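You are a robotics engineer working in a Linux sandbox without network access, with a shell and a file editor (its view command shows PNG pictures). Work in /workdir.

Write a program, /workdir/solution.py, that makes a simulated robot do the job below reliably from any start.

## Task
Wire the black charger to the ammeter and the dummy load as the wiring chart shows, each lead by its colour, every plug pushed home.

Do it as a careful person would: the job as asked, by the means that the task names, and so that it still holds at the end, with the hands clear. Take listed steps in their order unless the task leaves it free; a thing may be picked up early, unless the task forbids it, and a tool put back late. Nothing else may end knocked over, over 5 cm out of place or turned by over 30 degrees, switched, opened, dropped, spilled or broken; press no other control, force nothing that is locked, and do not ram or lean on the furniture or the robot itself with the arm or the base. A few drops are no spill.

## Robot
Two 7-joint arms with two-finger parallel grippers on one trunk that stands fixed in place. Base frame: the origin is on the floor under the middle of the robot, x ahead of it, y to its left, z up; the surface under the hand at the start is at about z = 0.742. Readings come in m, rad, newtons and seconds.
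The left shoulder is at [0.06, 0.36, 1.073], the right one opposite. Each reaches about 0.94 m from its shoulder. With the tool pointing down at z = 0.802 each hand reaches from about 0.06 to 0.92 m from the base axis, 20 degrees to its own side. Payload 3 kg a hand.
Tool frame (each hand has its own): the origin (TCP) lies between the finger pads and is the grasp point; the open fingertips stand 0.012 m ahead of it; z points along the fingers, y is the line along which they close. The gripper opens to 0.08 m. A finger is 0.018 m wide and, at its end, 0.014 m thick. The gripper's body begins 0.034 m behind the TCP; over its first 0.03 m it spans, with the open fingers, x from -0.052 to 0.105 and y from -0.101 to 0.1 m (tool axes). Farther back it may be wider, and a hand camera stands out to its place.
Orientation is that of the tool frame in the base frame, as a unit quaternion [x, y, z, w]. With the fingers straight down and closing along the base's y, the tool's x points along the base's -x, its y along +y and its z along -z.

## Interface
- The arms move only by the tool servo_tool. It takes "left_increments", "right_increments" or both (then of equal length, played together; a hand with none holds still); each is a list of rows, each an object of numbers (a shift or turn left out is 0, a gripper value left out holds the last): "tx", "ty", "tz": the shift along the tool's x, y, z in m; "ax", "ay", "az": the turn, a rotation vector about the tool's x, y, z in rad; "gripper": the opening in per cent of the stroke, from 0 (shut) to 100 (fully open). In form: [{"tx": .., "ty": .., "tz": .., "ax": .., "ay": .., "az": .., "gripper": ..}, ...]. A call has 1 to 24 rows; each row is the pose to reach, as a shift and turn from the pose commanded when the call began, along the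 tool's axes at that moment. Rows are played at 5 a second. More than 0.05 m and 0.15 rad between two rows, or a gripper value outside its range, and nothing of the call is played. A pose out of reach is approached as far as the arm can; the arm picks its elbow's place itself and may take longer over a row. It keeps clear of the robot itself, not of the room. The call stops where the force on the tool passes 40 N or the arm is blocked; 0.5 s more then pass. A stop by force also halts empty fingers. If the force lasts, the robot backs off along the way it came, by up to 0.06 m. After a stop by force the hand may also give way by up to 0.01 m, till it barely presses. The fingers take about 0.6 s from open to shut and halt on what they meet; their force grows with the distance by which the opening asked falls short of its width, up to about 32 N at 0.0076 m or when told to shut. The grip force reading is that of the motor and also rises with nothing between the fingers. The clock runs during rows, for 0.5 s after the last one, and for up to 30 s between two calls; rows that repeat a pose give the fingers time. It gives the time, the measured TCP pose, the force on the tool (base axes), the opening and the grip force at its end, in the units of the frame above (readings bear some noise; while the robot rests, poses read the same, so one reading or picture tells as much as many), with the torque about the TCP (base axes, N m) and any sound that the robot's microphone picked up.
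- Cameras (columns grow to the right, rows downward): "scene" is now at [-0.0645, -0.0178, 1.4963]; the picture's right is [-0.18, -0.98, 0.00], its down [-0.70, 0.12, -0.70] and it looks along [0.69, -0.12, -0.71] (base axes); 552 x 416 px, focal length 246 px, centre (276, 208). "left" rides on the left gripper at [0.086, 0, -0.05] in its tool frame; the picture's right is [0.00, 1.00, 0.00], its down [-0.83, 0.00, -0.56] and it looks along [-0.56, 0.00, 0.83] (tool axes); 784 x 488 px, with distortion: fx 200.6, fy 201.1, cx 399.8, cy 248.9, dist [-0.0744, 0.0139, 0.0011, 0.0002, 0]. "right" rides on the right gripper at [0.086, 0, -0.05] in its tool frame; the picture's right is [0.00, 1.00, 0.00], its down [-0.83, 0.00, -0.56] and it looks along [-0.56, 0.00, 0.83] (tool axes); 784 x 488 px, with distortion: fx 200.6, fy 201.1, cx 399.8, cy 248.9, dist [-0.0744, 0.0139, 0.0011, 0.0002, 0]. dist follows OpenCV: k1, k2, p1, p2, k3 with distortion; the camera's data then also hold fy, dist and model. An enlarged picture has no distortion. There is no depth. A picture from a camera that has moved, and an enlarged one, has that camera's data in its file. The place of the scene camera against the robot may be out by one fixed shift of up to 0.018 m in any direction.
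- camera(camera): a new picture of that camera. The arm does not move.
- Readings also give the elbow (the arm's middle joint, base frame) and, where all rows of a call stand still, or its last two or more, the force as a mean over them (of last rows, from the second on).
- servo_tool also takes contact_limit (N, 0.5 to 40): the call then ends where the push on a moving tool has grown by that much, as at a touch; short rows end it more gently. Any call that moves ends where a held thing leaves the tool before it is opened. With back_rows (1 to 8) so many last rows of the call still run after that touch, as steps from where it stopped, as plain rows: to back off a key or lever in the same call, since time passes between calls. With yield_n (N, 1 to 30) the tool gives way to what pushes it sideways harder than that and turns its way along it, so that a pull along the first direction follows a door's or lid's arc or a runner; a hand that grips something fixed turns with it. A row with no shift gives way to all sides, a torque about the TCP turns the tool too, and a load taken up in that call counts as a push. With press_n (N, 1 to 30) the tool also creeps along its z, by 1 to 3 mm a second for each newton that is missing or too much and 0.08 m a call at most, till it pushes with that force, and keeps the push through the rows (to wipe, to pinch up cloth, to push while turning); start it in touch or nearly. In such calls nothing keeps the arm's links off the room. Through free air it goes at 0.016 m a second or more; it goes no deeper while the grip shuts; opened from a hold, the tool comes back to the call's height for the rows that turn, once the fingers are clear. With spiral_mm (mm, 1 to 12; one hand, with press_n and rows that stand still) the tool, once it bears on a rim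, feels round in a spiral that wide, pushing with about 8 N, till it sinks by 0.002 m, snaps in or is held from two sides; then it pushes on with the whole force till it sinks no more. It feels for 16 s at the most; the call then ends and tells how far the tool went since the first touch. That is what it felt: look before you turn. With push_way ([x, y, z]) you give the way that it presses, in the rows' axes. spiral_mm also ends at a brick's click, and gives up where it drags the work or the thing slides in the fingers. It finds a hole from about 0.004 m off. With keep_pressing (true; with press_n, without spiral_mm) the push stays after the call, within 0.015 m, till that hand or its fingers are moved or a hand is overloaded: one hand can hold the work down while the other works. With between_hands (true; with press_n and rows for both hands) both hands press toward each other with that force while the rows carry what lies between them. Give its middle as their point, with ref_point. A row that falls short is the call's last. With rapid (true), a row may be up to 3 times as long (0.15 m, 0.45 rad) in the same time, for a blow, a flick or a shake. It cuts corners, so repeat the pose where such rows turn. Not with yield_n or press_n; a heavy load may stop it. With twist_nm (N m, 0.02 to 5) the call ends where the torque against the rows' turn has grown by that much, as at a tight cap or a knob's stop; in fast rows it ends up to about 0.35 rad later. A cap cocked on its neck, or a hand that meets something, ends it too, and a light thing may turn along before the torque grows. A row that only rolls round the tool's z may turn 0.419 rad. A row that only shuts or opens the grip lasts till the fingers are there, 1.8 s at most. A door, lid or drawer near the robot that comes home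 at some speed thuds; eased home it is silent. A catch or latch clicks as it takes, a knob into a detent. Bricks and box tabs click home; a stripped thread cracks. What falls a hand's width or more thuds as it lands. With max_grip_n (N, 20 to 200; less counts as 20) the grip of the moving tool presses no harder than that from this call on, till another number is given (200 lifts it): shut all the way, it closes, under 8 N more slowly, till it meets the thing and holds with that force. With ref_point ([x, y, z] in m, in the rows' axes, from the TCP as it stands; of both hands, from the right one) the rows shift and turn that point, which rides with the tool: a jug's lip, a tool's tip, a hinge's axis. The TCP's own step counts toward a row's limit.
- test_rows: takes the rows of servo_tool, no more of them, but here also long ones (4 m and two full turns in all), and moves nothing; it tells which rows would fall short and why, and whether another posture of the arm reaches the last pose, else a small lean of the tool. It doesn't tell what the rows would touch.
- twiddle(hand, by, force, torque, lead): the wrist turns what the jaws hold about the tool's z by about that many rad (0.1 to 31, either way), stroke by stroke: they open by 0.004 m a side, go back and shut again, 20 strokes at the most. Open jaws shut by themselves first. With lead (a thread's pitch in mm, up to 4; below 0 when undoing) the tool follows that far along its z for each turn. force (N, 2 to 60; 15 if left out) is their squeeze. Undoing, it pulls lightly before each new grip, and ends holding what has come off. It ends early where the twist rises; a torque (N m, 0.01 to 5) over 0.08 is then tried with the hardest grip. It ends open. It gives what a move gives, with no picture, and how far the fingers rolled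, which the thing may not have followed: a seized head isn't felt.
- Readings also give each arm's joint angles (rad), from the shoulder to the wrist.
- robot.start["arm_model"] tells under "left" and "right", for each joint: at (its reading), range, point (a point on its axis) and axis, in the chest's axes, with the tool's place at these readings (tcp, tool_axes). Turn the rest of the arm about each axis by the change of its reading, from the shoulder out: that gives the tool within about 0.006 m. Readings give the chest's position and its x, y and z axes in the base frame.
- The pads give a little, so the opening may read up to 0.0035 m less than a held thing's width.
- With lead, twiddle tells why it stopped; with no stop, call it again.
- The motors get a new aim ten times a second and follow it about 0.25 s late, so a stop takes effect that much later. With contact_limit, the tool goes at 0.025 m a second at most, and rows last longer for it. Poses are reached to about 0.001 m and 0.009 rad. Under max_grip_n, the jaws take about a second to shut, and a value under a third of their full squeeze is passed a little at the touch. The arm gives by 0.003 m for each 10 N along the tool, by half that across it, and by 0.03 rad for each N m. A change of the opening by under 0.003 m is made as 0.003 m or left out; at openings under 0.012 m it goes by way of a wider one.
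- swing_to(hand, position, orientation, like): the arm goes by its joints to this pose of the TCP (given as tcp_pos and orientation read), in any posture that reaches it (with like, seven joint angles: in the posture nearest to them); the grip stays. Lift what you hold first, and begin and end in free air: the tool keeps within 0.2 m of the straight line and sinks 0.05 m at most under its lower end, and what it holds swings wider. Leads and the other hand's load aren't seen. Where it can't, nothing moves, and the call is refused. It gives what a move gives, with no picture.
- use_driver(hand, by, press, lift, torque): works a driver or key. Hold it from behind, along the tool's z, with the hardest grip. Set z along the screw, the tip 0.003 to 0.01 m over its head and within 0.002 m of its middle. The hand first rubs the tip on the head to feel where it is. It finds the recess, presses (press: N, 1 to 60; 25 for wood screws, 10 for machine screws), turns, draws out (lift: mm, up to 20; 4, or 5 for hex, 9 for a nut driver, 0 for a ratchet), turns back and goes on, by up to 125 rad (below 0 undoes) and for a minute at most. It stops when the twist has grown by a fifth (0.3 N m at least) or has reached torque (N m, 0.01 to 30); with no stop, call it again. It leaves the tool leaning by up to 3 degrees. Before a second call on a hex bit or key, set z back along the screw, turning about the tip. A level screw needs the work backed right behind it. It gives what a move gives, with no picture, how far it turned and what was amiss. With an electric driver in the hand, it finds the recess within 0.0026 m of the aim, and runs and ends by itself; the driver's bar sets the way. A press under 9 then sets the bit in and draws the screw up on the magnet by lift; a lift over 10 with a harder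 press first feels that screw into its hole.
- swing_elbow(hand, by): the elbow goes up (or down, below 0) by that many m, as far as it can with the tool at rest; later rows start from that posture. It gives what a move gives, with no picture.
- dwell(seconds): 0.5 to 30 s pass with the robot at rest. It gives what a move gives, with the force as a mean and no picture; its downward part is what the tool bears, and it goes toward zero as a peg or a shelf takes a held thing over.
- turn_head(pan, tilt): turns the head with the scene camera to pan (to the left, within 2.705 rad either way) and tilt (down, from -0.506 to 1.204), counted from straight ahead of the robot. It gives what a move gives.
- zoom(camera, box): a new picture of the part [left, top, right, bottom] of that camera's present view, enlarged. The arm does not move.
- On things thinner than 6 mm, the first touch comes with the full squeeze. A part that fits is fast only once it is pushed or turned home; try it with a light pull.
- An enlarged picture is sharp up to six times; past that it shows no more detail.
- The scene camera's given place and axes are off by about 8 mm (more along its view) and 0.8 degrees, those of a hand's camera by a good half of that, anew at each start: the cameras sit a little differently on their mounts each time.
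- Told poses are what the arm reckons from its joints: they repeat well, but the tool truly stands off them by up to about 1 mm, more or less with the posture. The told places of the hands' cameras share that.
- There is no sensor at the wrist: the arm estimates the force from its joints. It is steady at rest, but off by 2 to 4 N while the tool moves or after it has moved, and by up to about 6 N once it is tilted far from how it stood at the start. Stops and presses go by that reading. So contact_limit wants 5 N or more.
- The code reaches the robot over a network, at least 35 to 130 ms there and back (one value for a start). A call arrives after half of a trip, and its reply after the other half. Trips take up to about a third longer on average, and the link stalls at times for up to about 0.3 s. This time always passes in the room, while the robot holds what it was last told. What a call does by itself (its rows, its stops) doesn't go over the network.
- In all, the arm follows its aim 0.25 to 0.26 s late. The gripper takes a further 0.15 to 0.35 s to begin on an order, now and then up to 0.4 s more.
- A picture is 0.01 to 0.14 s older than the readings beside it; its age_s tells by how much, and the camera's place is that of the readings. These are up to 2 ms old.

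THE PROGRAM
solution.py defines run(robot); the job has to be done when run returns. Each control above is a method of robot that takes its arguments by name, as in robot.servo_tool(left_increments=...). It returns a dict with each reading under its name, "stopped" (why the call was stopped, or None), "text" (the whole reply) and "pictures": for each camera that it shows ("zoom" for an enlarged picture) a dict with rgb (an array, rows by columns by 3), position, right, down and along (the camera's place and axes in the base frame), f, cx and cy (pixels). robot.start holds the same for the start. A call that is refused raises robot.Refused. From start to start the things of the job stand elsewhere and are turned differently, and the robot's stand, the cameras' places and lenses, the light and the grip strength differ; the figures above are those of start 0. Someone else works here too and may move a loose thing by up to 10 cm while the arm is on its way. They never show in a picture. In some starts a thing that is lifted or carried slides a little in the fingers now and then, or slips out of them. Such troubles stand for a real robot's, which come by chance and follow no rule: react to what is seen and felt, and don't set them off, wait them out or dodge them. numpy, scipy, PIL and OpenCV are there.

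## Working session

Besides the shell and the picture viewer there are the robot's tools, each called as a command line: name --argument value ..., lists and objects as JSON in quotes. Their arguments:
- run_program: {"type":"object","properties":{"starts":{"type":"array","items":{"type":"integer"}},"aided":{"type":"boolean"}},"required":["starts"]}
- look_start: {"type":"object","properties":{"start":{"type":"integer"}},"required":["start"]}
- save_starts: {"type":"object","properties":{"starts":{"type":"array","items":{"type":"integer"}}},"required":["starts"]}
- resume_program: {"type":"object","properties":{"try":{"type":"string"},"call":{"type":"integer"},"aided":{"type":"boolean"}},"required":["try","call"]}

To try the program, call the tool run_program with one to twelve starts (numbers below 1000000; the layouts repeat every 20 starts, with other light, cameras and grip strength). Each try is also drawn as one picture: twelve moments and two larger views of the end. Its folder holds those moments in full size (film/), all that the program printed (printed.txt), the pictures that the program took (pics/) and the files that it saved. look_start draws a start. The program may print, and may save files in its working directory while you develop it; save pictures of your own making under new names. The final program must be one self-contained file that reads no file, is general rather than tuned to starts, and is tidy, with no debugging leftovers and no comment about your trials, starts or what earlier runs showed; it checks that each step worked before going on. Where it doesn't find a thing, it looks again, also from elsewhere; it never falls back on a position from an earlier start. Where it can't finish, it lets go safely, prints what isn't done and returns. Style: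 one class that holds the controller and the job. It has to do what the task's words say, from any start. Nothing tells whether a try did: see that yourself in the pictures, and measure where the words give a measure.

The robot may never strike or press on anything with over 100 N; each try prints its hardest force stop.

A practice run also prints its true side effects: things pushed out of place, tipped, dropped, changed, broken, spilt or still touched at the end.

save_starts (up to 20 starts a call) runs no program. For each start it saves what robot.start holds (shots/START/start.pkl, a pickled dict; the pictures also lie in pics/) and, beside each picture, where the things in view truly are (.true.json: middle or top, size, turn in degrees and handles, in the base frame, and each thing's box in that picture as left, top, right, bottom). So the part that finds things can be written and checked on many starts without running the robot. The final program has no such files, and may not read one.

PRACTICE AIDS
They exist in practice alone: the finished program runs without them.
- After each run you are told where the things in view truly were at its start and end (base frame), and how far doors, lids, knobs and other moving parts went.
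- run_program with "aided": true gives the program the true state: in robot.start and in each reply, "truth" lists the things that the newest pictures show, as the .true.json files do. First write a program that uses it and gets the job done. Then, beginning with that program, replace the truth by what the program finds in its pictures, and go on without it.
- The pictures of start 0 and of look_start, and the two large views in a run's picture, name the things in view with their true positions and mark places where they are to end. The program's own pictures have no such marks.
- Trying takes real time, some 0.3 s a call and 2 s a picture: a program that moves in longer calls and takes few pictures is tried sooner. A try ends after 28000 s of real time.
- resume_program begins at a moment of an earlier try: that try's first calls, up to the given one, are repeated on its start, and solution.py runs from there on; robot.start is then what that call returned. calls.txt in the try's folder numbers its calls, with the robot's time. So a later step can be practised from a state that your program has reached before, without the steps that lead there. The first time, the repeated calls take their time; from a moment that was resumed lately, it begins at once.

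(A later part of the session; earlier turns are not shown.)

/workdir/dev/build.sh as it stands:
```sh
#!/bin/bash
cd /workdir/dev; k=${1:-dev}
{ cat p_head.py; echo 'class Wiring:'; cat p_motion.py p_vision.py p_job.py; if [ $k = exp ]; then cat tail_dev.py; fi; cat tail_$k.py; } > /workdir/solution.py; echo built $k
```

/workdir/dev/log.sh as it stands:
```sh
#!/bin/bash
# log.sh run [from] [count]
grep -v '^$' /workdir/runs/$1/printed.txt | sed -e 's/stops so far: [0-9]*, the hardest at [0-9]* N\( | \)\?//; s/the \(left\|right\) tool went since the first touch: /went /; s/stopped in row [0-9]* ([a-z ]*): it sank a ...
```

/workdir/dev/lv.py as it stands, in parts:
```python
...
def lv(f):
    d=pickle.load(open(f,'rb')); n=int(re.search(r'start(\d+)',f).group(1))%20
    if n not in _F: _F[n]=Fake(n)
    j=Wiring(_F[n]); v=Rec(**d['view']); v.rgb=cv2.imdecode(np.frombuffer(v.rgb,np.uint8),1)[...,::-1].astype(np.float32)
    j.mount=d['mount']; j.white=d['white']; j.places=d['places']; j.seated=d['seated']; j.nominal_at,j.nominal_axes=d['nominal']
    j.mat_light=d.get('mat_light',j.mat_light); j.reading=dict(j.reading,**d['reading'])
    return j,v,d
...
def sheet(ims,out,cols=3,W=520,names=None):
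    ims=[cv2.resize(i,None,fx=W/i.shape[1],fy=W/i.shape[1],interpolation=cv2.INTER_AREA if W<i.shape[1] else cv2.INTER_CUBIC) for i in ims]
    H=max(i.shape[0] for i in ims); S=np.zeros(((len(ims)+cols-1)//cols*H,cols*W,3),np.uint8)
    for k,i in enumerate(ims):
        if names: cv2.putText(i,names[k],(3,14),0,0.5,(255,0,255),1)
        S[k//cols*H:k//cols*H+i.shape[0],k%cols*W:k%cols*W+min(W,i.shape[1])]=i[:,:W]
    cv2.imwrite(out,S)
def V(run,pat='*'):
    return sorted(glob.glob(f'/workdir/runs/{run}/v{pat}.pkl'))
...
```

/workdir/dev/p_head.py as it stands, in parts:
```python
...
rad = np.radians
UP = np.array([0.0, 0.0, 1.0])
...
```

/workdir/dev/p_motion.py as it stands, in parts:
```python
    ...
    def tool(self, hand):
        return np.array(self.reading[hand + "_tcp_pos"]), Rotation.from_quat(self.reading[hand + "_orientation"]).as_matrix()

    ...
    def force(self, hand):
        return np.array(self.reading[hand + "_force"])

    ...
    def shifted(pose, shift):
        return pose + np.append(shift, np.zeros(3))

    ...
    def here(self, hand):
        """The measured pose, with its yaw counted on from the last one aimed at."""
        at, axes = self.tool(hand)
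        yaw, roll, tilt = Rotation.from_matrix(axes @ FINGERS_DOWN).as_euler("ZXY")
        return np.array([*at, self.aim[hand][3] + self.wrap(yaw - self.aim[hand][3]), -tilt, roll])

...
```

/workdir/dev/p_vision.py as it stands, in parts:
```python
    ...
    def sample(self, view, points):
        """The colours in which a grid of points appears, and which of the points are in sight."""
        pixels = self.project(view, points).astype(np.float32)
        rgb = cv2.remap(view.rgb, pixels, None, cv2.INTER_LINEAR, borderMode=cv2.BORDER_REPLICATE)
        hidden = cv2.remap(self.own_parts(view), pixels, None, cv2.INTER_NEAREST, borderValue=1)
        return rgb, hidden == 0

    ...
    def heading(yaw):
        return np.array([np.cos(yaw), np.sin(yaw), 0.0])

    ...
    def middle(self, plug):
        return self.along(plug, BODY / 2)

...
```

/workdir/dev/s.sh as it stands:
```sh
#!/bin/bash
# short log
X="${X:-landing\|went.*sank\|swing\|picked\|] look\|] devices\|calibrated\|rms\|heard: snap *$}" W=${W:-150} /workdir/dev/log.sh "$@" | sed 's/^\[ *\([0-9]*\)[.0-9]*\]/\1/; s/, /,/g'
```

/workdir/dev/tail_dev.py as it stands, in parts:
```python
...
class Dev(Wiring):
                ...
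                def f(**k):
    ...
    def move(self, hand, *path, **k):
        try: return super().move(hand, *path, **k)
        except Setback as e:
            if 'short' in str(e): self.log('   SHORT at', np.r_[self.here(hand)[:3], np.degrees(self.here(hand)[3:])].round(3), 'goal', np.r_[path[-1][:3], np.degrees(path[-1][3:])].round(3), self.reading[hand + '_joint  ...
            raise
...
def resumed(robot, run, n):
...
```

```bash
cd /workdir; dev/build.sh dev; export X='landing\|went.*sank\|swing\|picked\|] look\|] devices\|calibrated\|rms\|heard: snap *|* *$\|INSERT True\| hold '; W=170 dev/s.sh 018_start15; echo ======; W=150 dev/s.sh 018_start18; echo =====;  W=150 dev/s.sh 018_start19
```

```text
built dev
54 MOVE relay green left c0.33 [[0.596,-0.075,-76,8,0],[0.518,0.011,-66,8,0]] v16 stuck yg 9s
95 MOVE rake green right c0.68 [[0.659,-0.058,-0,20,0],[0.591,-0.058,-0,20,0]] v21 stuck yg 7s
121 MOVE relay yellow left c0.53 [[0.605,0.038,-80,8,0],[0.538,0.07,-66,8,0]] v25 stuck y 6s
155 MOVE rake yellow left c0.69 [[0.663,0.076,-0,12,0],[0.618,0.076,-0,12,0]] v30 stuck y 3s
174 MOVE wire yellow left ammeter c1.40 [[0.607,0.051,-89,27,0],[0.683,-0.049,-0,27,0]] v34 stuck 4s
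224 MOVE wire yellow left load c2.16 [[0.536,0.072,-79,27,0],[0.683,-0.156,-0,27,0]] v40 stuck 3s
288 MOVE wire black right load c1.10 [[0.588,-0.194,64,27,0],[0.682,-0.244,-0,27,0]] v46 stuck 11s
327 MOVE wire black right charger c2.49 [[0.545,-0.173,59,27,0],[0.699,0.128,11,27,-12]] v52 stuck 3s
401 MOVE wire green left load c2.98 [[0.515,0.016,-74,27,0],[0.682,-0.199,-0,27,-3]] v59 stuck 11s
463 MOVE wire red right ammeter c1.67 [[0.537,-0.071,80,31,0],[0.682,-0.001,-0,31,0]] v65 stuck 6s
477 * stopped in row 2 (right hand): the force on the tool passed its limit at 40 N 
Trying again: the fingers didn't close on the red plug
490 MOVE wire red right ammeter c2.16 [[0.473,-0.072,87,27,0],[0.683,-0.001,-0,27,0]] v70 stuck 3s
542 MOVE wire red right charger c2.79 [[0.54,-0.067,92,31,0],[0.706,0.088,11,31,-24]] v76 stuck 2s
605 MOVE wire green left charger c1.17 [[0.597,-0.031,-19,27,0],[0.691,0.169,11,27,0]] v83 stuck 5s
658 END seated 8
end
======
51 MOVE relay black left c0.24 [[0.413,-0.194,-86,8,0],[0.37,-0.246,-114,8,0]] v16 stuck yb 7s
94 MOVE rake black right c0.41 [[0.481,-0.198,0,12,0],[0.443,-0.198,0,12,0]] v21 stuck yb 10s
118 MOVE rake yellow left c0.80 [[0.519,0.132,-1,12,0],[0.471,0.075,-1,12,0]] v25 stuck y 7s
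137 MOVE wire yellow left ammeter c1.86 [[0.443,0.072,-124,27,0],[0.533,-0.049,-1,27,0]] v29 stuck 3s
189 MOVE relay yellow left c0.30 [[0.447,0.003,-129,-20,0],[0.411,0.045,-66,-20,0]] v35 stuck 4s
218 * TOUCH row 5
228 MOVE wire yellow left load c1.91 [[0.416,0.053,-112,27,0],[0.533,-0.156,0,27,0]] v40 stuck 4s
291 MOVE wire black right load c1.55 [[0.427,-0.205,122,27,0],[0.534,-0.244,0,27,0]] v46 stuck 7s
315 SHORT at [ 0.486 -0.246 0.831 0.223 27.072 -0.054] goal [ 0.5 -0.245 0.797 0.275 27.636 0. ] [2.847,-0.454,-2.332,2.67,1.023,-0.588,-0.
Trying again: the right arm fell short of its aim
319 SHORT at [ 0.419 -0.292 0.833 0.61 26.711 0.091] goal [ 0.395 -0.306 0.831 0.223 27.072 0. ] [2.859,-0.251,-2.484,2.99,0.552,-0.576,-0.
320 SHORT at [ 0.419 -0.291 0.83 0.662 26.129 0.317] goal [ 0.419 -0.292 0.761 0.61 26.711 0. ] [2.859,-0.267,-2.489,2.983,0.553,-0.574,-0.
333 MOVE wire black right load c0.86 [[0.434,-0.276,22,27,0],[0.534,-0.244,0,27,0]] v52 stuck 3s
396 MOVE wire black right charger c2.51 [[0.362,-0.256,73,27,0],[0.564,0.152,-2,27,0]] v58 stuck 4s
436 SHORT at [ 0.483 0.093 0.851 8.318 27.28 0.225] goal [ 0.504 0.154 0.857 -1.686 27. 0. ] [1.171,0.806,-0.272,1.482,2.843,-0.572,-2.047]
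Trying again: the right arm fell short of its aim
463 MOVE wire black left charger c1.01 [[0.441,0.095,19,27,0],[0.564,0.153,-2,27,0]] v63 stuck 8s
510 MOVE wire red right ammeter c1.69 [[0.369,-0.145,61,27,0],[0.534,-0.001,-1,27,0]] v70 stuck 7s
559 MOVE wire red right charger c4.09 [[0.265,-0.175,96,27,0],[0.563,0.112,-2,27,-18]] v76 stuck 3s
598 SHORT at [ 0.455 0.046 0.848 17.837 27.332 -14.047] goal [ 0.503 0.114 0.857 -1.672 27. -18. ] [1.398,0.785,-0.487,1.669,2.85,-0.565,-2
Trying again: the right arm fell short of its aim
601 * TOUCH row 23
624 MOVE wire red left charger c1.43 [[0.415,0.086,18,27,0],[0.563,0.113,-2,27,-18]] v81 stuck 5s
665 MOVE rake green left c0.54 [[0.344,0.049,-1,12,0],[0.28,0.049,-1,12,0]] v88 stuck 5s
685 MOVE wire green left load c2.31 [[0.292,-0.005,-65,27,0],[0.534,-0.2,0,27,0]] v92 stuck 3s
Trying again: the fingers didn't close on the green plug
710 MOVE wire green left load c2.34 [[0.3,-0.005,-73,27,0],[0.534,-0.2,0,27,0]] v97 stuck 3s
766 MOVE wire green left charger c3.18 [[0.371,-0.007,-87,27,0],[0.566,0.197,-2,27,0]] v103 stuck 1s
Trying again: the fingers didn't close on the green plug
800 MOVE wire green left charger c2.86 [[0.367,-0.033,-94,27,0],[0.566,0.197,-2,27,0]] v108 stuck 1s
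Trying again: the fingers didn't close on the green plug
832 MOVE wire green left charger c2.20 [[0.368,-0.059,-92,27,0],[0.566,0.197,-2,27,0]] v113 stuck 2s
850 * TOUCH row 12
Trying again: a cable is caught
866 SHORT at [ 0.435 0.166 0.784 -33.459 26.699 -0.065] goal [ 0.434 0.166 0.761 -33.451 26.806 -0. ] [0.288,0.457,0.145,2.801,-0.033,-0.572
883 MOVE wire green right charger c0.97 [[0.447,0.175,-23,27,0],[0.566,0.197,-2,27,0]] v118 stuck 6s
Trying again: the fingers didn't close on the green plug
903 MOVE wire green right charger c0.99 [[0.446,0.174,-24,27,0],[0.565,0.196,-2,27,0]] v123 stuck 1s
Trying again: the fingers didn't close on the green plug
932 MOVE relay green left c0.21 [[0.451,0.172,-24,8,0],[0.44,0.102,-22,8,0]] v128 stuck 5s
Trying again: the fingers didn't close on the green plug
951 MOVE rake green left c0.65 [[0.415,0.168,-2,12,0],[0.362,0.195,-2,12,0]] v133 stuck 2s
960 * TOUCH row 6
970 MOVE wire green left charger c1.46 [[0.392,0.234,34,27,0],[0.566,0.197,-2,27,0]] v137 stuck 2s
978 SHORT at [ 0.413 0.246 0.829 33.603 17.943 -0.254] goal [ 0.391 0.232 0.806 33.305 27. 0. ] [2.679,-0.094,-2.473,2.77,-1.337,0.283,2.08
Trying again: the left arm fell short of its aim
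993 MOVE wire green left charger c1.45 [[0.392,0.233,34,27,0],[0.566,0.197,-2,27,0]] v142 stuck 2s
Trying again: the fingers didn't close on the green plug
1022 MOVE relay green left c0.27 [[0.396,0.236,33,8,0],[0.458,0.186,0,8,0]] v147 stuck 2s
Trying again: the fingers didn't close on the green plug
1043 MOVE rake green left c0.54 [[0.387,0.203,-2,12,0],[0.36,0.238,-2,12,0]] v152 stuck 2s
1059 * stops so far: 1 | stopped in row 1 (left hand): the arm was blocked (arm near the robot's body)
1060 * stops so far: 1
1066 * stops so far: 1
1069 * stops so far: 1
1075 MOVE wire green right charger c1.95 [[0.362,0.261,72,27,0],[0.566,0.197,-2,27,0]] v156 stuck 4s
1075 * stops so far: 1
1082 * stops so far: 1
1083 * stops so far: 1
1087 * stops so far: 1
1088 * stops so far: 1
1089 * stops so far: 1
1090 * stops so far: 1
1091 * stops so far: 1
1093 * stops so far: 1
1094 * stops so far: 1
Trying again: the fingers didn't close on the green plug
1095 * stops so far: 1
1097 * stops so far: 1
1099 * stops so far: 1
1103 * stops so far: 1
1109 MOVE wire green left charger c1.95 [[0.361,0.261,72,27,0],[0.565,0.196,-2,27,0]] v161 stuck 4s
1109 * stops so far: 1
1113 * stops so far: 1
1117 * stops so far: 1
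1118 * stops so far: 1
1119 * stops so far: 1
1121 * stops so far: 1
Trying again: the fingers didn't close on the green plug
1122 * stops so far: 1
1124 * stops so far: 1
1126 * stops so far: 1
1130 * stops so far: 1
1133 MOVE relay green left c0.40 [[0.365,0.264,68,8,0],[0.458,0.186,0,8,0]] v166 stuck 3s
1133 * stops so far: 1
1139 * stops so far: 1
1144 * stops so far: 1
1145 * stops so far: 1
1147 * stops so far: 1
1148 * stops so far: 1
Trying again: the fingers didn't close on the green plug
1150 * stops so far: 1
1151 * stops so far: 1
1153 * stops so far: 1
1157 * stops so far: 1
1160 MOVE rake green left c0.45 [[0.385,0.257,-2,12,0],[0.347,0.258,-2,12,0]] v171 stuck 3s
1160 * stops so far: 1
1167 * stops so far: 1
1170 * stops so far: 1
1172 * stops so far: 1
1174 * stops so far: 1
1176 * stops so far: 1
1179 SHORT at [ 0.355 0.257 0.879 -1.506 13.44 -0.053] goal [ 0.355 0.257 1.05 -1.733 50. -0.051] [0.862,-0.365,-0.801,3.033,-1.138,0.295,1.
1179 * stops so far: 1
1180 SHORT at [ 0.355 0.258 0.88 -1.506 13.44 -0.053] goal [ 0.355 0.257 1.05 -1.506 13.44 -0.053] [0.86,-0.374,-0.799,3.035,-1.134,0.302,1.
1180 * stops so far: 1
1181 SHORT at [ 0.355 0.258 0.88 -1.506 13.44 -0.053] goal [ 0.355 0.258 1.05 -1.506 13.44 -0.053] [0.86,-0.372,-0.799,3.035,-1.134,0.302,1.
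1181 * stops so far: 1
1182 SHORT at [ 0.355 0.258 0.88 -1.506 13.44 -0.053] goal [ 0.355 0.258 1.05 -1.506 13.44 -0.053] [0.86,-0.372,-0.799,3.035,-1.134,0.302,1.
1182 * stops so far: 1
1183 SHORT at [ 0.355 0.258 0.88 -1.506 13.44 -0.053] goal [ 0.355 0.258 1.05 -1.506 13.44 -0.053] [0.86,-0.372,-0.799,3.035,-1.134,0.302,1.
1183 * stops so far: 1
1184 SHORT at [ 0.355 0.258 0.88 -1.506 13.44 -0.053] goal [ 0.355 0.258 1.05 -1.506 13.44 -0.053] [0.86,-0.372,-0.799,3.035,-1.134,0.302,1.
1184 * stops so far: 1
1187 * stops so far: 1
1192 MOVE wire green right charger c2.21 [[0.336,0.255,85,27,0],[0.567,0.197,-2,27,0]] v175 stuck 4s
1192 * stops so far: 1
1200 * stops so far: 1
1201 * stops so far: 1
1205 * stops so far: 1
1206 * stops so far: 1
1208 * stops so far: 1
1209 * stops so far: 1
1211 * stops so far: 1
1222 * stops so far: 1
1224 * stops so far: 1
1229 * stops so far: 1
1230 * heard: snap | stops so far: 1
1231 * stops so far: 1
1232 * stops so far: 1
1233 * stops so far: 1
1235 * stops so far: 1
1238 * stops so far: 1
1246 * stops so far: 1
1249 END seated 8
end
=====
53 MOVE relay black left c0.17 [[0.541,-0.117,-105,8,0],[0.489,-0.119,-114,8,0]] v16 stuck yyb 9s
76 * TOUCH row 5
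95 MOVE rake black right c0.57 [[0.605,-0.143,-0,12,0],[0.552,-0.143,-0,12,0]] v21 stuck yyb 10s
112 MOVE rake yellow right c0.84 [[0.609,-0.032,-0,12,0],[0.493,0.023,-0,12,0]] v25 stuck yy 3s
145 MOVE rake yellow left c1.07 [[0.643,0.114,-0,20,0],[0.47,0.115,-0,20,0]] v29 stuck y 7s
168 MOVE wire yellow left ammeter c0.72 [[0.556,0.024,-27,27,0],[0.632,0.002,-0,27,0]] v33 stuck 3s
209 MOVE rake yellow left c0.96 [[0.423,0.05,-0,12,0],[0.468,0.095,-0,12,0]] v39 stuck 7s
239 MOVE wire yellow left load c1.82 [[0.471,0.029,-81,27,0],[0.633,-0.106,-0,27,0]] v43 stuck 6s
300 MOVE wire black right load c1.39 [[0.535,-0.139,104,22,0],[0.634,-0.194,-0,22,0]] v49 stuck 10s
342 MOVE wire red right ammeter c2.41 [[0.435,-0.152,115,27,0],[0.633,0.05,-0,27,0]] v55 stuck 4s
393 MOVE wire red right charger c3.65 [[0.388,-0.172,100,31,0],[0.665,0.134,14,31,-33]] v61 stuck 5s
455 MOVE wire black right charger c2.80 [[0.514,-0.117,105,27,0],[0.656,0.175,14,27,-21]] v68 stuck 2s
521 MOVE wire green left load c2.27 [[0.439,0.003,-59,27,0],[0.632,-0.15,-0,27,0]] v75 stuck 6s
542 * TOUCH row 14
Trying again: a cable is caught
554 * TOUCH row 1
566 MOVE wire green left load c1.31 [[0.58,-0.039,25,27,0],[0.632,-0.15,-0,27,0]] v80 stuck 2s
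Trying again: the fingers didn't close on the green plug
599 MOVE wire green right load c0.64 [[0.585,-0.038,13,27,0],[0.632,-0.15,-0,27,0]] v85 stuck 6s
647 MOVE wire green left charger c2.66 [[0.379,-0.021,-37,27,0],[0.647,0.213,14,27,0]] v91 stuck 4s
708 END seated 8
end
```

```bash
cd /workdir; X='stops so far: 1 *$\|swing' W=190 dev/s.sh 018_start18 | awk '$1>=680 && $1<=1045' | grep -v ' look' ; X='zzz' W=190 dev/s.sh 018_start15 | awk '$1>=463 && $1<=490'; grep -n 'gripper' runs/018_start18/calls.txt | head -3; sed -n 1,3p runs/018_start18/calls.txt
```

```text
685 MOVE wire green left load c2.31 [[0.292,-0.005,-65,27,0],[0.534,-0.2,0,27,0]] v92 stuck 3s
692 landing 0.000 clutter 0.00
710 MOVE wire green left load c2.34 [[0.3,-0.005,-73,27,0],[0.534,-0.2,0,27,0]] v97 stuck 3s
717 landing 0.010 clutter 0.01
729 picked err [0.3 1. ] hold [ 21.7931 -13.1 27.199 ] w 0.012 grip 43.0
745 hold [ 21.8 -13.1 27.2] > [ 23.7 -12.6 27.2] err [0.3 1.5 0.4] w 0.012
748 * went [0.0069,0,0.0003] | sank
753 * heard: snap
755 INSERT True [-0.1 -0.3 0.9] 11/-3@-4.3 8/0@-0.1 1/3@-0.1
766 MOVE wire green left charger c3.18 [[0.371,-0.007,-87,27,0],[0.566,0.197,-2,27,0]] v103 stuck 1s
772 landing -0.040 clutter 0.39
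800 MOVE wire green left charger c2.86 [[0.367,-0.033,-94,27,0],[0.566,0.197,-2,27,0]] v108 stuck 1s
807 landing -0.040 clutter 0.22
832 MOVE wire green left charger c2.20 [[0.368,-0.059,-92,27,0],[0.566,0.197,-2,27,0]] v113 stuck 2s
839 landing 0.000 clutter 0.01
850 picked err [1.1 1.7] hold [ 21.943 -13. 26.9974] w 0.012 grip 42.8
850 * TOUCH row 12
866 SHORT at [ 0.435 0.166 0.784 -33.459 26.699 -0.065] goal [ 0.434 0.166 0.761 -33.451 26.806 -0. ] [0.288,0.457,0.145,2.801,-0.033,-0.572,-0.147] ['run','work','recover']
883 MOVE wire green right charger c0.97 [[0.447,0.175,-23,27,0],[0.566,0.197,-2,27,0]] v118 stuck 6s
889 landing 0.000 clutter 0.00
903 MOVE wire green right charger c0.99 [[0.446,0.174,-24,27,0],[0.565,0.196,-2,27,0]] v123 stuck 1s
909 landing 0.000 clutter 0.00
932 MOVE relay green left c0.21 [[0.451,0.172,-24,8,0],[0.44,0.102,-22,8,0]] v128 stuck 5s
936 landing 0.005 clutter 0.00
951 MOVE rake green left c0.65 [[0.415,0.168,-2,12,0],[0.362,0.195,-2,12,0]] v133 stuck 2s
960 * TOUCH row 6
970 MOVE wire green left charger c1.46 [[0.392,0.234,34,27,0],[0.566,0.197,-2,27,0]] v137 stuck 2s
976 landing 0.000 clutter 0.00
978 SHORT at [ 0.413 0.246 0.829 33.603 17.943 -0.254] goal [ 0.391 0.232 0.806 33.305 27. 0. ] [2.679,-0.094,-2.473,2.77,-1.337,0.283,2.08] ['pick','pick','travel']
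993 MOVE wire green left charger c1.45 [[0.392,0.233,34,27,0],[0.566,0.197,-2,27,0]] v142 stuck 2s
999 landing 0.000 clutter 0.00
1022 MOVE relay green left c0.27 [[0.396,0.236,33,8,0],[0.458,0.186,0,8,0]] v147 stuck 2s
1028 landing 0.005 clutter 0.00
1043 MOVE rake green left c0.54 [[0.387,0.203,-2,12,0],[0.36,0.238,-2,12,0]] v152 stuck 2s
463 MOVE wire red right ammeter c1.67 [[0.537,-0.071,80,31,0],[0.682,-0.001,-0,31,0]] v65 stuck 6s
468 landing -0.015 clutter 0.03
477 * stopped in row 2 (right hand): the force on the tool passed its limit at 40 N 
484 swing [0.604,-0.267,0.037,2.419,0.01,0.99,0.632]
490 look 0 r(0.474,-0.050,87|0.07 e1) r(0.542,-0.045,79|0.19 e0) g(0.577,-0.069,-87|0.17 e2)
490 MOVE wire red right ammeter c2.16 [[0.473,-0.072,87,27,0],[0.683,-0.001,-0,27,0]] v70 stuck 3s
1 2.6 s servo_tool
2 5.2 s servo_tool
3 5.3 s camera
```

```bash
cd /workdir/dev; cat > t_pick.py <<'E'
# t_pick.py run:n ... : top views of pick pictures with fingers' landing drawn
from lv import *
ims=[];names=[]
for a in sys.argv[2:]:
    r,n=a.split(':'); f=[f for f in V(r,'*pickZ') if int(re.search(r'/v(\d+)',f).group(1))>=int(n)][0]
    j,v,d=lv(f); p=Rec(**d['plug']); m=j.middle(p)
    A,L=np.meshgrid(np.arange(0.06,-0.075,-0.0004),np.arange(0.06,-0.06,-0.0004),indexing='ij')
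    g=m+A[...,None]*j.heading(p.yaw)+L[...,None]*j.heading(p.yaw+np.pi/2)
    im=np.clip((j.sample(v,g)[0][...,::-1]/255)**0.8*255,0,255).astype(np.uint8).copy()
    for s in (-1,1):
        cv2.rectangle(im,(int((0.06-s*0.0135)/0.0004),int((0.06+0.007-0.009)/0.0004)),(int((0.06-s*0.0275)/0.0004),int((0.06+0.007+0.009)/0.0004)),(255,0,255),1)
    ims.append(im); names.append(r[4:]+':'+re.search(r'/v(\d+)',f).group(1))
sheet(ims,'/workdir/pics/s.png',int(sys.argv[1]),300,names)
E
python3 t_pick.py 5 018_start18:{92,97,103,108,113,118,123,128,142,147,156,161,166,175} 018_start15:65 018_start15:70 018_start19:80 018_start19:85
```

```text
(no output)
```

View /workdir/pics/s.png

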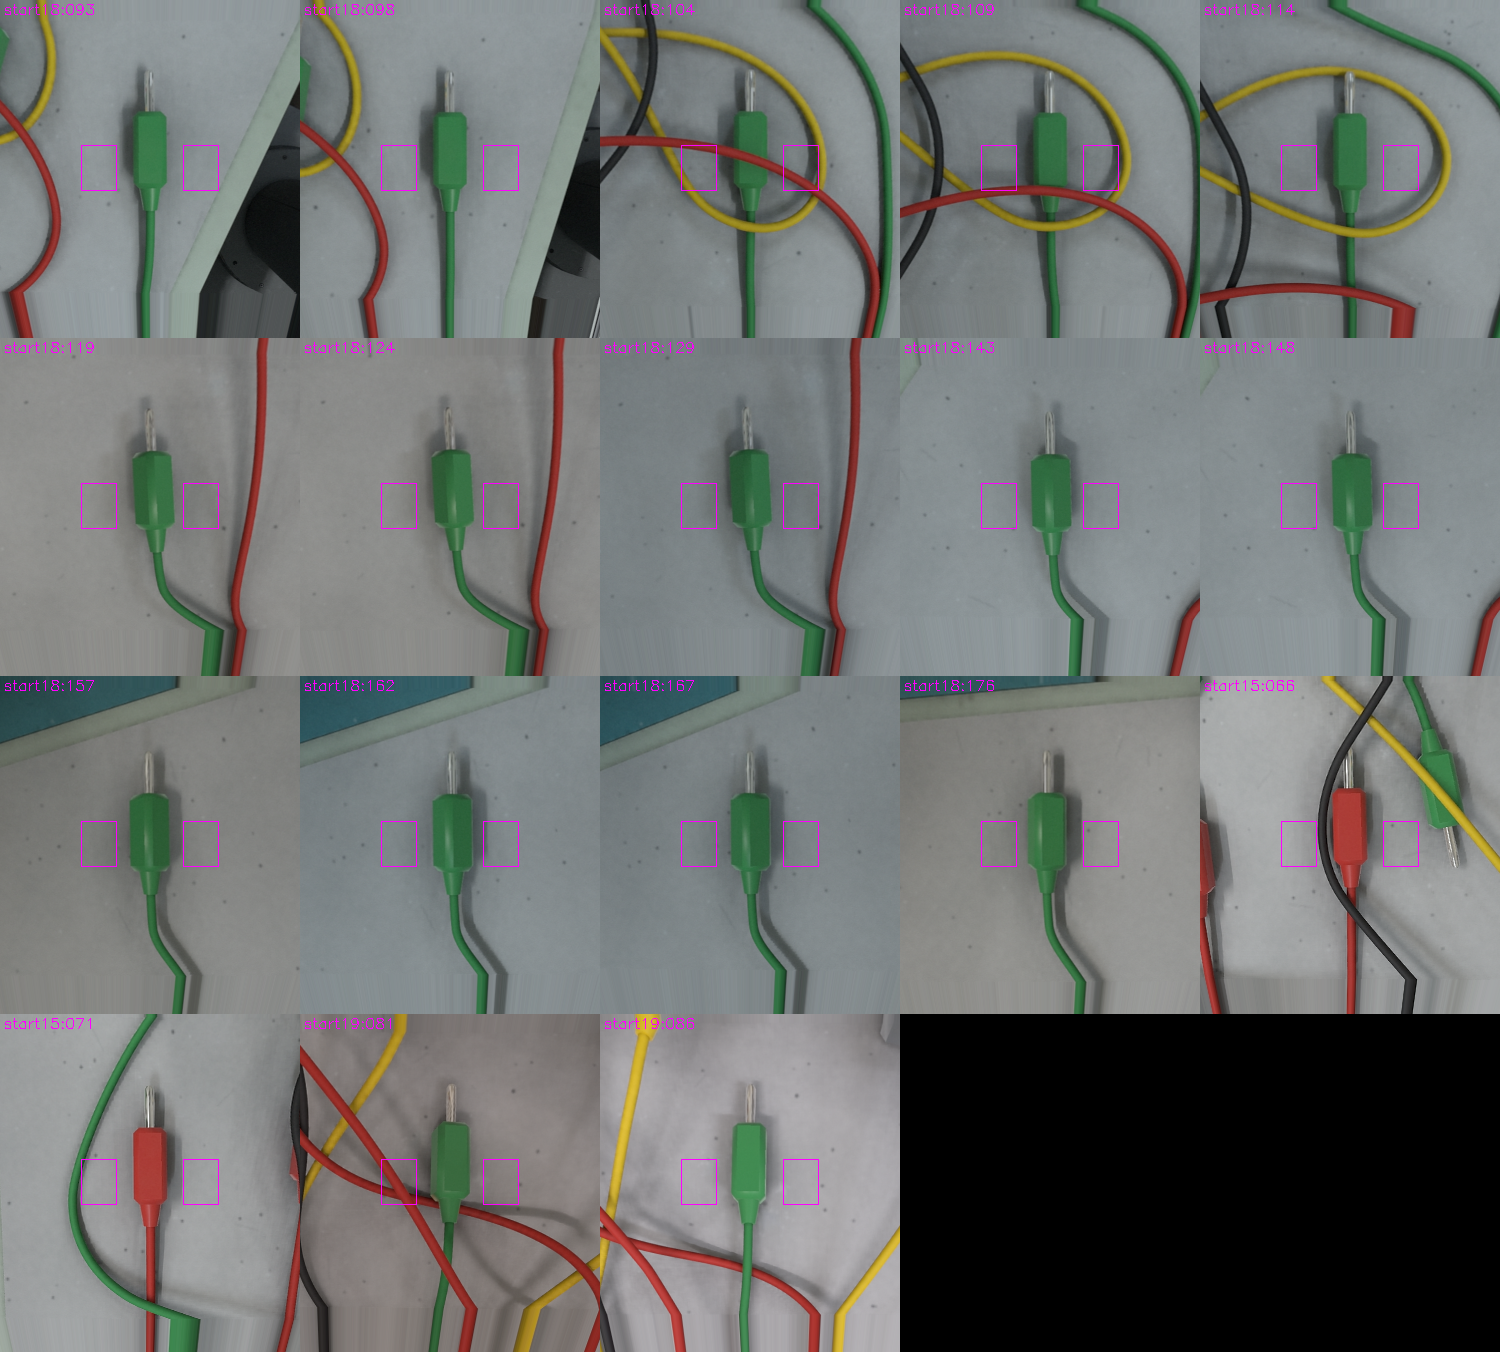

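```bash
cd /workdir; X='stops so far: 1 *$\|swing' W=200 dev/s.sh 018_start14 | grep -v ' look\| hold \|sank\|snap' | sed -n 18,60p | cut -c1-190; awk '$2>=680 && $2<=712' runs/018_start18/calls.txt | tr '\n' ';'; echo; awk '$2>=883 && $2<=900' runs/018_start18/calls.txt | tr '\n' ';'; ls runs/019_start14 runs/019_start14/pics
```

```text
270 * stopped in row 3 (left hand): the force on the tool passed its limit at 45 N 
272 * stopped in row 3 (left hand): the force on the tool passed its limit at 63 N 
274 * heard: pop,thud | stopped in row 3 (left hand): the force on the tool passed its limit at 55 N 
293 MOVE relay yellow left c0.47 [[0.541,0.039,-108,-20,0],[0.51,0.196,-66,-20,0]] v44 stuck b 8s
299 landing -0.005 clutter 0.11
310 * TOUCH row 15
Trying again: a cable is caught
322 * stopped in row 2 (left hand): the force on the tool passed its limit at 40 N 
324 * TOUCH row 2
332 MOVE wire yellow left load c1.55 [[0.52,0.199,-31,27,0],[0.632,-0.155,0,27,0]] v49 stuck 4s
342 landing -0.010 clutter 0.01
393 INSERT True [ 0.6 -0.2 -0. ] 12/-5@-6.8 16/-4@-6.7 27/-5@-6.6 29/-3@-6.5 31/-4@-6.2 29/-0@-5.1 18/4@0.7 4/7@0.6 2/5@0.6 2/1@0.6
400 MOVE wire green left charger c2.15 [[0.482,-0.014,-100,27,0],[0.563,0.229,-3,27,0]] v55 stuck 10s
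409 landing -0.040 clutter 0.18
Trying again: the fingers didn't close on the green plug
437 MOVE rake green left c1.06 [[0.419,0.038,-3,12,0],[0.511,0.121,-3,12,0]] v60 stuck 5s
472 MOVE rake black right c0.94 [[0.479,-0.101,-3,12,0],[0.36,-0.096,-3,12,0]] v64 stuck 8s
487 * heard: thud,thud | 
493 MOVE wire black right load c1.78 [[0.418,-0.006,9,27,0],[0.632,-0.243,0,27,0]] v68 stuck 3s
500 landing -0.005 clutter 0.02
545 INSERT False [11.3 2.2 3.3] 5/-0@0.1 3/-1@6.0 12/-0@11.6 1/-1@11.3
Trying again: the black plug didn't go into the load
551 * TOUCH row 19
571 MOVE wire black right load c0.90 [[0.528,-0.242,28,27,0],[0.632,-0.243,0,27,0]] v75 stuck 4s
579 landing 0.000 clutter 0.00
607 INSERT True [ 0.5 -0.3 0.4] 11/1@-3.5 8/-0@0.6 0/1@0.5
619 MOVE wire green left charger c1.59 [[0.494,0.051,-106,27,0],[0.562,0.229,-3,27,0]] v81 stuck 4s
624 landing 0.000 clutter 0.00
658 INSERT True [ 1.3 1.3 -0.3] 10/-1@-2.5 10/0@1.1 2/1@1.3
669 MOVE wire green left load c2.54 [[0.473,-0.025,-121,27,0],[0.632,-0.199,0,27,0]] v88 stuck 1s
677 landing 0.005 clutter 0.05
717 INSERT True [ 2.2 -0.2 -0.3] 10/-4@-2.6 15/-4@-1.6 15/1@2.3 4/5@2.2 2/3@2.2
723 no move v94
727 no move v98
735 no move v102
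740 no move v106
744 no move v110
747 no move v114
751 no move v118
Not done: the red lead isn't plugged into the charger.
Not done: the red lead isn't plugged into the ammeter.
755 END seated 6
end
323 680.9 s servo_tool;324 682.5 s servo_tool;325 685.6 s servo_tool;326 685.7 s zoom;327 685.9 s zoom;328 686.0 s zoom;329 686.2 s camera;330 688.4 s test_rows;331 692.3 s servo_tool;332 692.4 s zoom;333 696.4 s servo_tool;334 697.6 s servo_tool;335 698.8 s servo_tool;336 699.9 s servo_tool;337 701.3 s servo_tool;338 702.7 s servo_tool;339 704.5 s servo_tool;340 710.5 s servo_tool;341 710.5 s zoom;342 710.7 s zoom;343 710.8 s zoom;344 711.0 s camera;
428 883.8 s servo_tool;429 883.8 s test_rows;430 889.5 s servo_tool;431 889.6 s zoom;432 892.9 s servo_tool;433 894.0 s servo_tool;434 895.8 s servo_tool;435 897.2 s servo_tool;436 898.6 s servo_tool;runs/019_start14:
calls.txt
film
film.png
pics
printed.txt
solution.py
x_left.png
x_right.png
x_scene.png
x_side.png
x_side2.png

runs/019_start14/pics:
163_scene.json
163_scene.png
164_left.json
164_left.png
165_right.json
165_right.png
167_zoom.json
167_zoom.png
168_right.json
168_right.png
```

```bash
cd /workdir; X='stops so far: 1 *$\|swing' W=200 dev/s.sh 018_start14 | grep -v ' look\| hold \|sank\|snap' | awk '$1>=225 && $1<=275' | cut -c1-190;  awk '$2>=238 && $2<=280' runs/018_start14/calls.txt | tr '\n' ';'; cd dev; python3 t_pick.py 3 018_start14:39 >/dev/null; python3 - <<'E'
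from lv import *
a=cv2.imread('/workdir/pics/s.png')[:,:300]
sheet([a]+[cv2.imread('/workdir/runs/019_start14/x_%s.png'%k) for k in ('left','side','side2')],'/workdir/pics/s.png',2,700)
E
```

```text
230 landing 0.035 clutter 0.30
262 INSERT True [ 1.6 -0.3 -0.1] 9/-3@-3.0 8/-0@1.5 3/2@1.6
266 * stopped in row 6 (left hand): the force on the tool passed its limit at 50 N 
268 * stopped in row 3 (left hand): the force on the tool passed its limit at 46 N 
270 * stopped in row 3 (left hand): the force on the tool passed its limit at 45 N 
272 * stopped in row 3 (left hand): the force on the tool passed its limit at 63 N 
274 * heard: pop,thud | stopped in row 3 (left hand): the force on the tool passed its limit at 55 N 
123 240.1 s servo_tool;124 241.7 s servo_tool;125 243.1 s servo_tool;126 252.2 s servo_tool;127 252.3 s zoom;128 254.5 s servo_tool;129 256.1 s servo_tool;130 259.8 s servo_tool;131 260.8 s servo_tool;132 261.8 s servo_tool;133 262.8 s servo_tool;134 264.2 s servo_tool;135 266.0 s servo_tool;136 268.7 s servo_tool;137 270.5 s servo_tool;138 272.1 s servo_tool;139 274.1 s servo_tool;140 275.2 s servo_tool;141 276.8 s servo_tool;
```

View /workdir/pics/s.png

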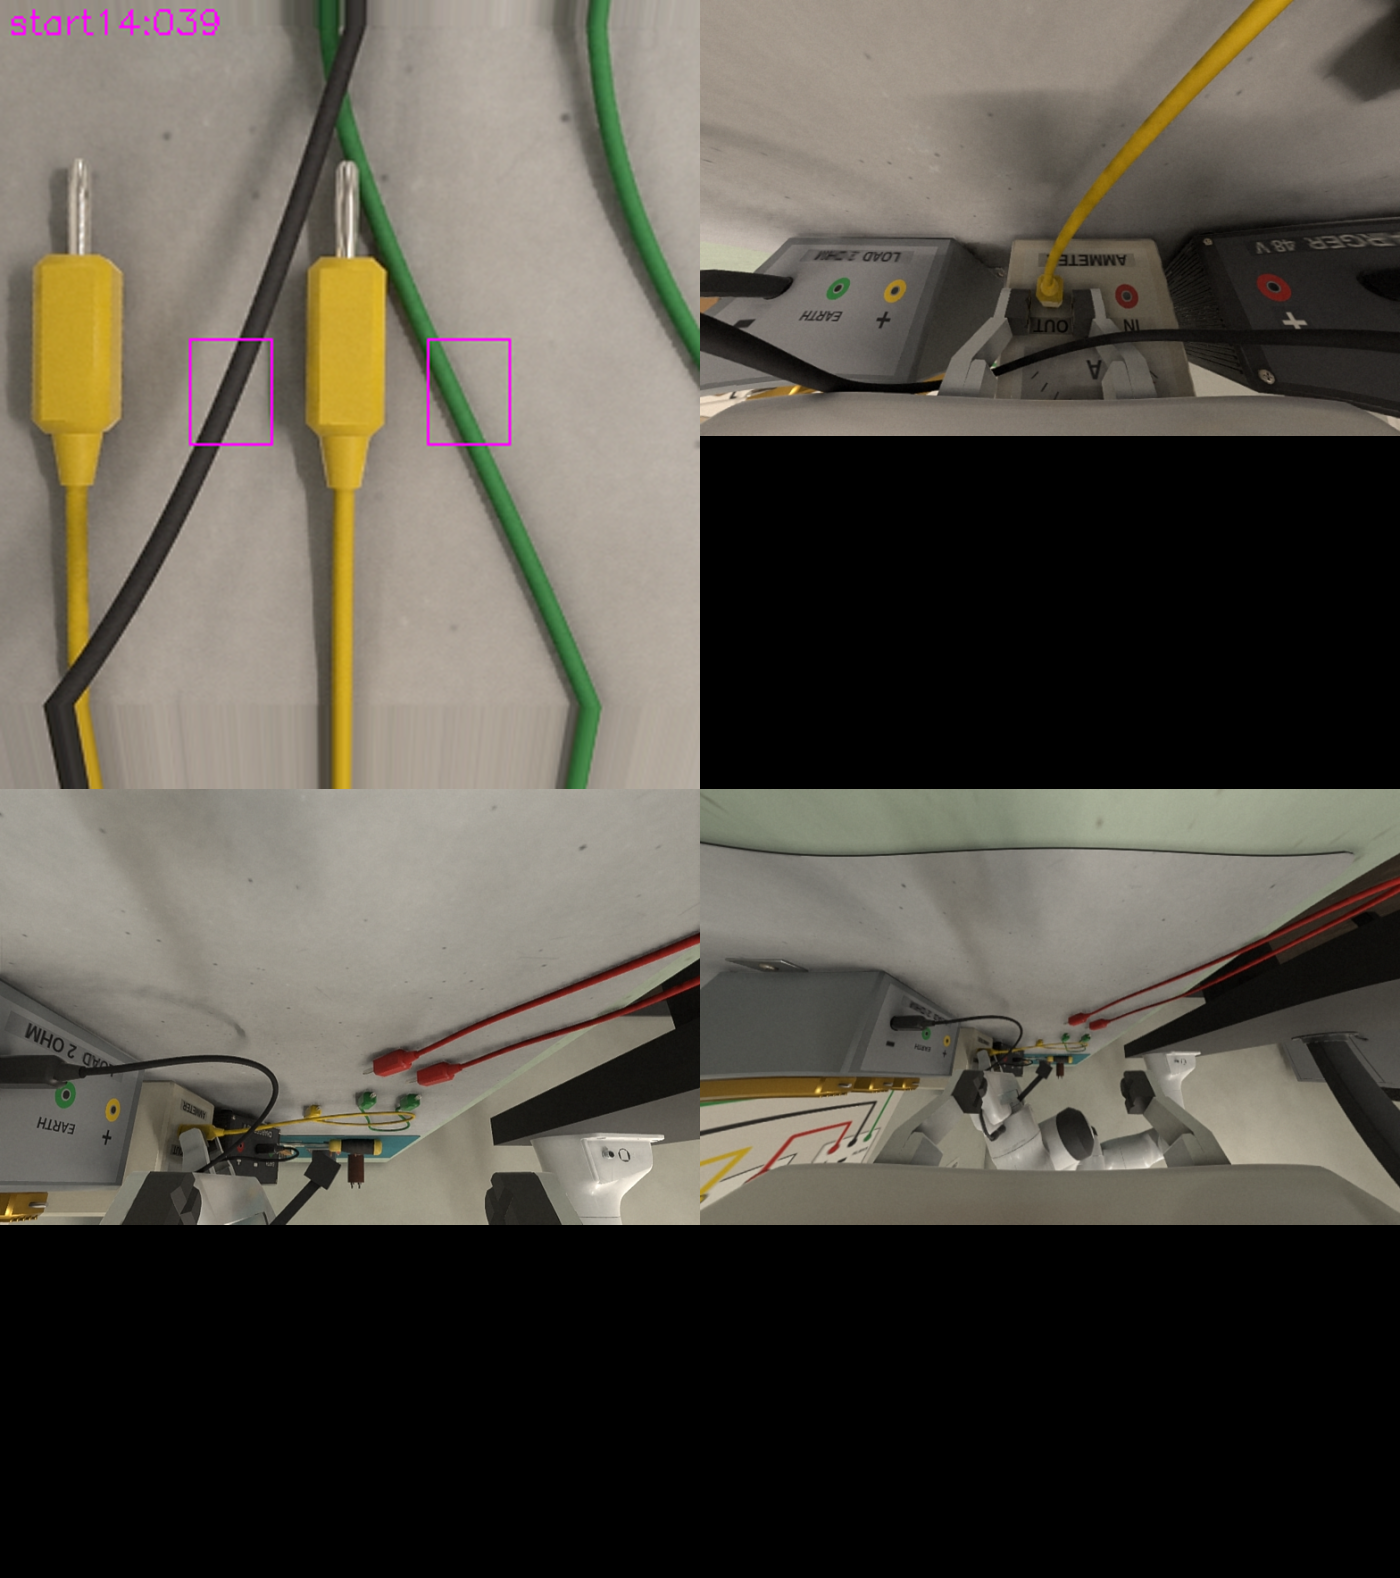

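```bash
cd /workdir; cat > dev/tail_exp.py <<'E'


@guarded
def run(robot):
    j = resumed(robot, '018_start14', 40); h = 'left'
    def shot(n):
        cv2.imwrite('x_%s.png' % n, robot.zoom(camera=h, box=[250, 150, 550, 340])['pictures']['zoom']['rgb'][..., ::-1])
    def m(tag, *p, **k):
        r = j.move(h, *p, **k); print(tag, r, j.here(h), j.force(h).round(1)); shot(tag); return r
    clear = j.shifted(j.here(h), -0.035 * j.tool(h)[1][:, 2])
    m('a', clear, j.shifted(clear, [-0.01, 0, 0.04]), step=0.018, touch=10)
    base = j.shifted(clear, [-0.03, 0, 0.02])
    for k, (opening, turn) in enumerate(((0.05, 0), (0.0, 0), (0.05, 70), (0.05, -70))):
        low = base + [0, 0, 0, rad(turn), rad(-20) * (turn != 0), 0]
        m('b%d' % k, low, step=0.02, opening=opening, touch=14)
        if not m('c%d' % k, j.shifted(low, 0.2 * UP), step=0.02, touch=10): break
E
dev/build.sh exp
```

```text
built exp
```

resume_program --try "018_start14" --call 134 --aided true

```text
start 14: the program ran to its end; ended at 279 s after 8 calls; force stops 0; side effects: none; picture: runs/026_start14/film.png
truly, at the start (base frame, m): red test lead middle [0.362, -0.248, 0.739]; red banana plug middle [0.434, -0.116, 0.748], turned -135.0 degrees; red banana plug middle [0.47, -0.144, 0.748], turned 158.0 degrees; black test lead middle [0.518, -0.214, 0.744]; black banana plug middle [0.549, -0.067, 0.748], turned -110.0 degrees; black banana plug middle [0.592, -0.083, 0.748], turned -112.0 degrees; yellow test lead middle [0.558, 0.189, 0.744]; yellow banana plug middle [0.495, 0.052, 0.748], turned -126.0 degrees; yellow banana plug middle [0.539, 0.04, 0.748], turned -106.0 degrees; green test lead middle [0.448, 0.125, 0.744]; green banana plug middle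 [0.434, -0.017, 0.748], turned -100.0 degrees; green banana plug middle [0.479, -0.026, 0.748], turned -85.0 degrees; brown return box left side middle [0.526, -0.449, 0.741], turned to 0.0 degrees (shut 90.0, open 0.0); brown return box left back ear middle [0.593, -0.449, 0.741], turned to 0.0 degrees (shut 90.0, open 0.0); brown return box left front ear middle [0.457, -0.449, 0.741], turned to -0.0 degrees (shut 90.0, open 0.0); brown return box left lid wing middle [0.659, -0.46, 0.741], turned to 0.0 degrees (shut 90.0, open 0.0)
truly, at the end (base frame, m): red test lead middle [0.362, -0.248, 0.739]; red banana plug middle [0.433, -0.117, 0.748], turned -43.0 degrees; red banana plug middle [0.47, -0.145, 0.748], turned 156.0 degrees; black test lead middle [0.517, -0.076, 0.771]; black banana plug middle [0.612, 0.119, 0.784], turned 66.0 degrees; black banana plug middle [0.644, -0.244, 0.784], turned -73.0 degrees; yellow test lead middle [0.503, 0.063, 0.754]; yellow banana plug middle [0.643, -0.049, 0.784], turned 100.0 degrees; yellow banana plug middle [0.54, 0.039, 0.748], turned -180.0 degrees; green test lead middle [0.448, 0.125, 0.744]; green banana plug middle [0.434, -0.017, 0.748], turned -106.0 degrees; green banana plug middle [0.479, -0.026, 0.748], turned -94.0 degrees; brown return box inner wall middle [0.413, -0.55, 0.741], turned to 0.0 degrees (shut 90.0, open 0.0); brown return box wall top middle [0.435, -0.55, 0.741], turned to -0.0 degrees (shut 90.0, open 0.0); brown return box front wall middle [0.458, -0.55, 0.741], turned to -0.0 degrees (shut 90.0, open 0.0); brown return box left front ear middle [0.457, -0.449, 0.741], turned to -0.0 degrees (shut 90.0, open 0.0)
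truly, parts that move: brown return box left side turns from 90 (shut) to 0 (open) degrees: 0 at the start, 0 to 0 on the way, 0 at the end; brown return box left back ear turns from 90 (shut) to 0 (open) degrees: 0 at the start, 0 to 0 on the way, 0 at the end; brown return box left front ear turns from 90 (shut) to 0 (open) degrees: -0 at the start, -0 to -0 on the way, -0 at the end; brown return box left lid wing turns from 90 (shut) to 0 (open) degrees: 0 at the start, 0 to 0 on the way, 0 at the end; brown return box inner wall turns from 90 (shut) to 0 (open) degrees: 0 at the start, 0 to 0 on the way, 0 at the end; brown return box wall top turns from 90 (shut) to 0 (open) degrees: -0 at the start, -0 to -0 on the way, -0 at the end; brown return box front wall turns from 90 (shut) to 0 (open) degrees: -0 at the start, -0 to -0 on the way, -0 at the end





















































































































































































































































































































































































































































































































































































































































































































































































































































































































































































































































































































































































































































































































































































































































































































































































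










































































































































































































































































































































































































































































































































































































































































































































































































































































































































































































end
```

```bash
cd /workdir; X=zzz W=220 dev/log.sh 026_start14 | tail -60; cd dev; python3 - <<'E'
from lv import *
import os
fs=sorted(glob.glob('/workdir/runs/026_start14/x_*.png'),key=os.path.getmtime)
sheet([cv2.imread(f) for f in fs],'/workdir/pics/s.png',3,500,[f[-8:] for f in fs])
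E
```

```text
a False [ 0.6083 -0.0486 0.8686 -0.0072 0.4356 -0.0046] [-0.1 -1. -1.2]
b0 False [ 0.589 -0.0482 0.8486 -0.0072 0.4356 -0.0046] [-1.2 0.5 -0.6]
c0 False [ 0.5875 -0.0483 1.0478 -0.0072 0.4356 -0.0046] [-0.6 -0.1 -2.1]
end
```

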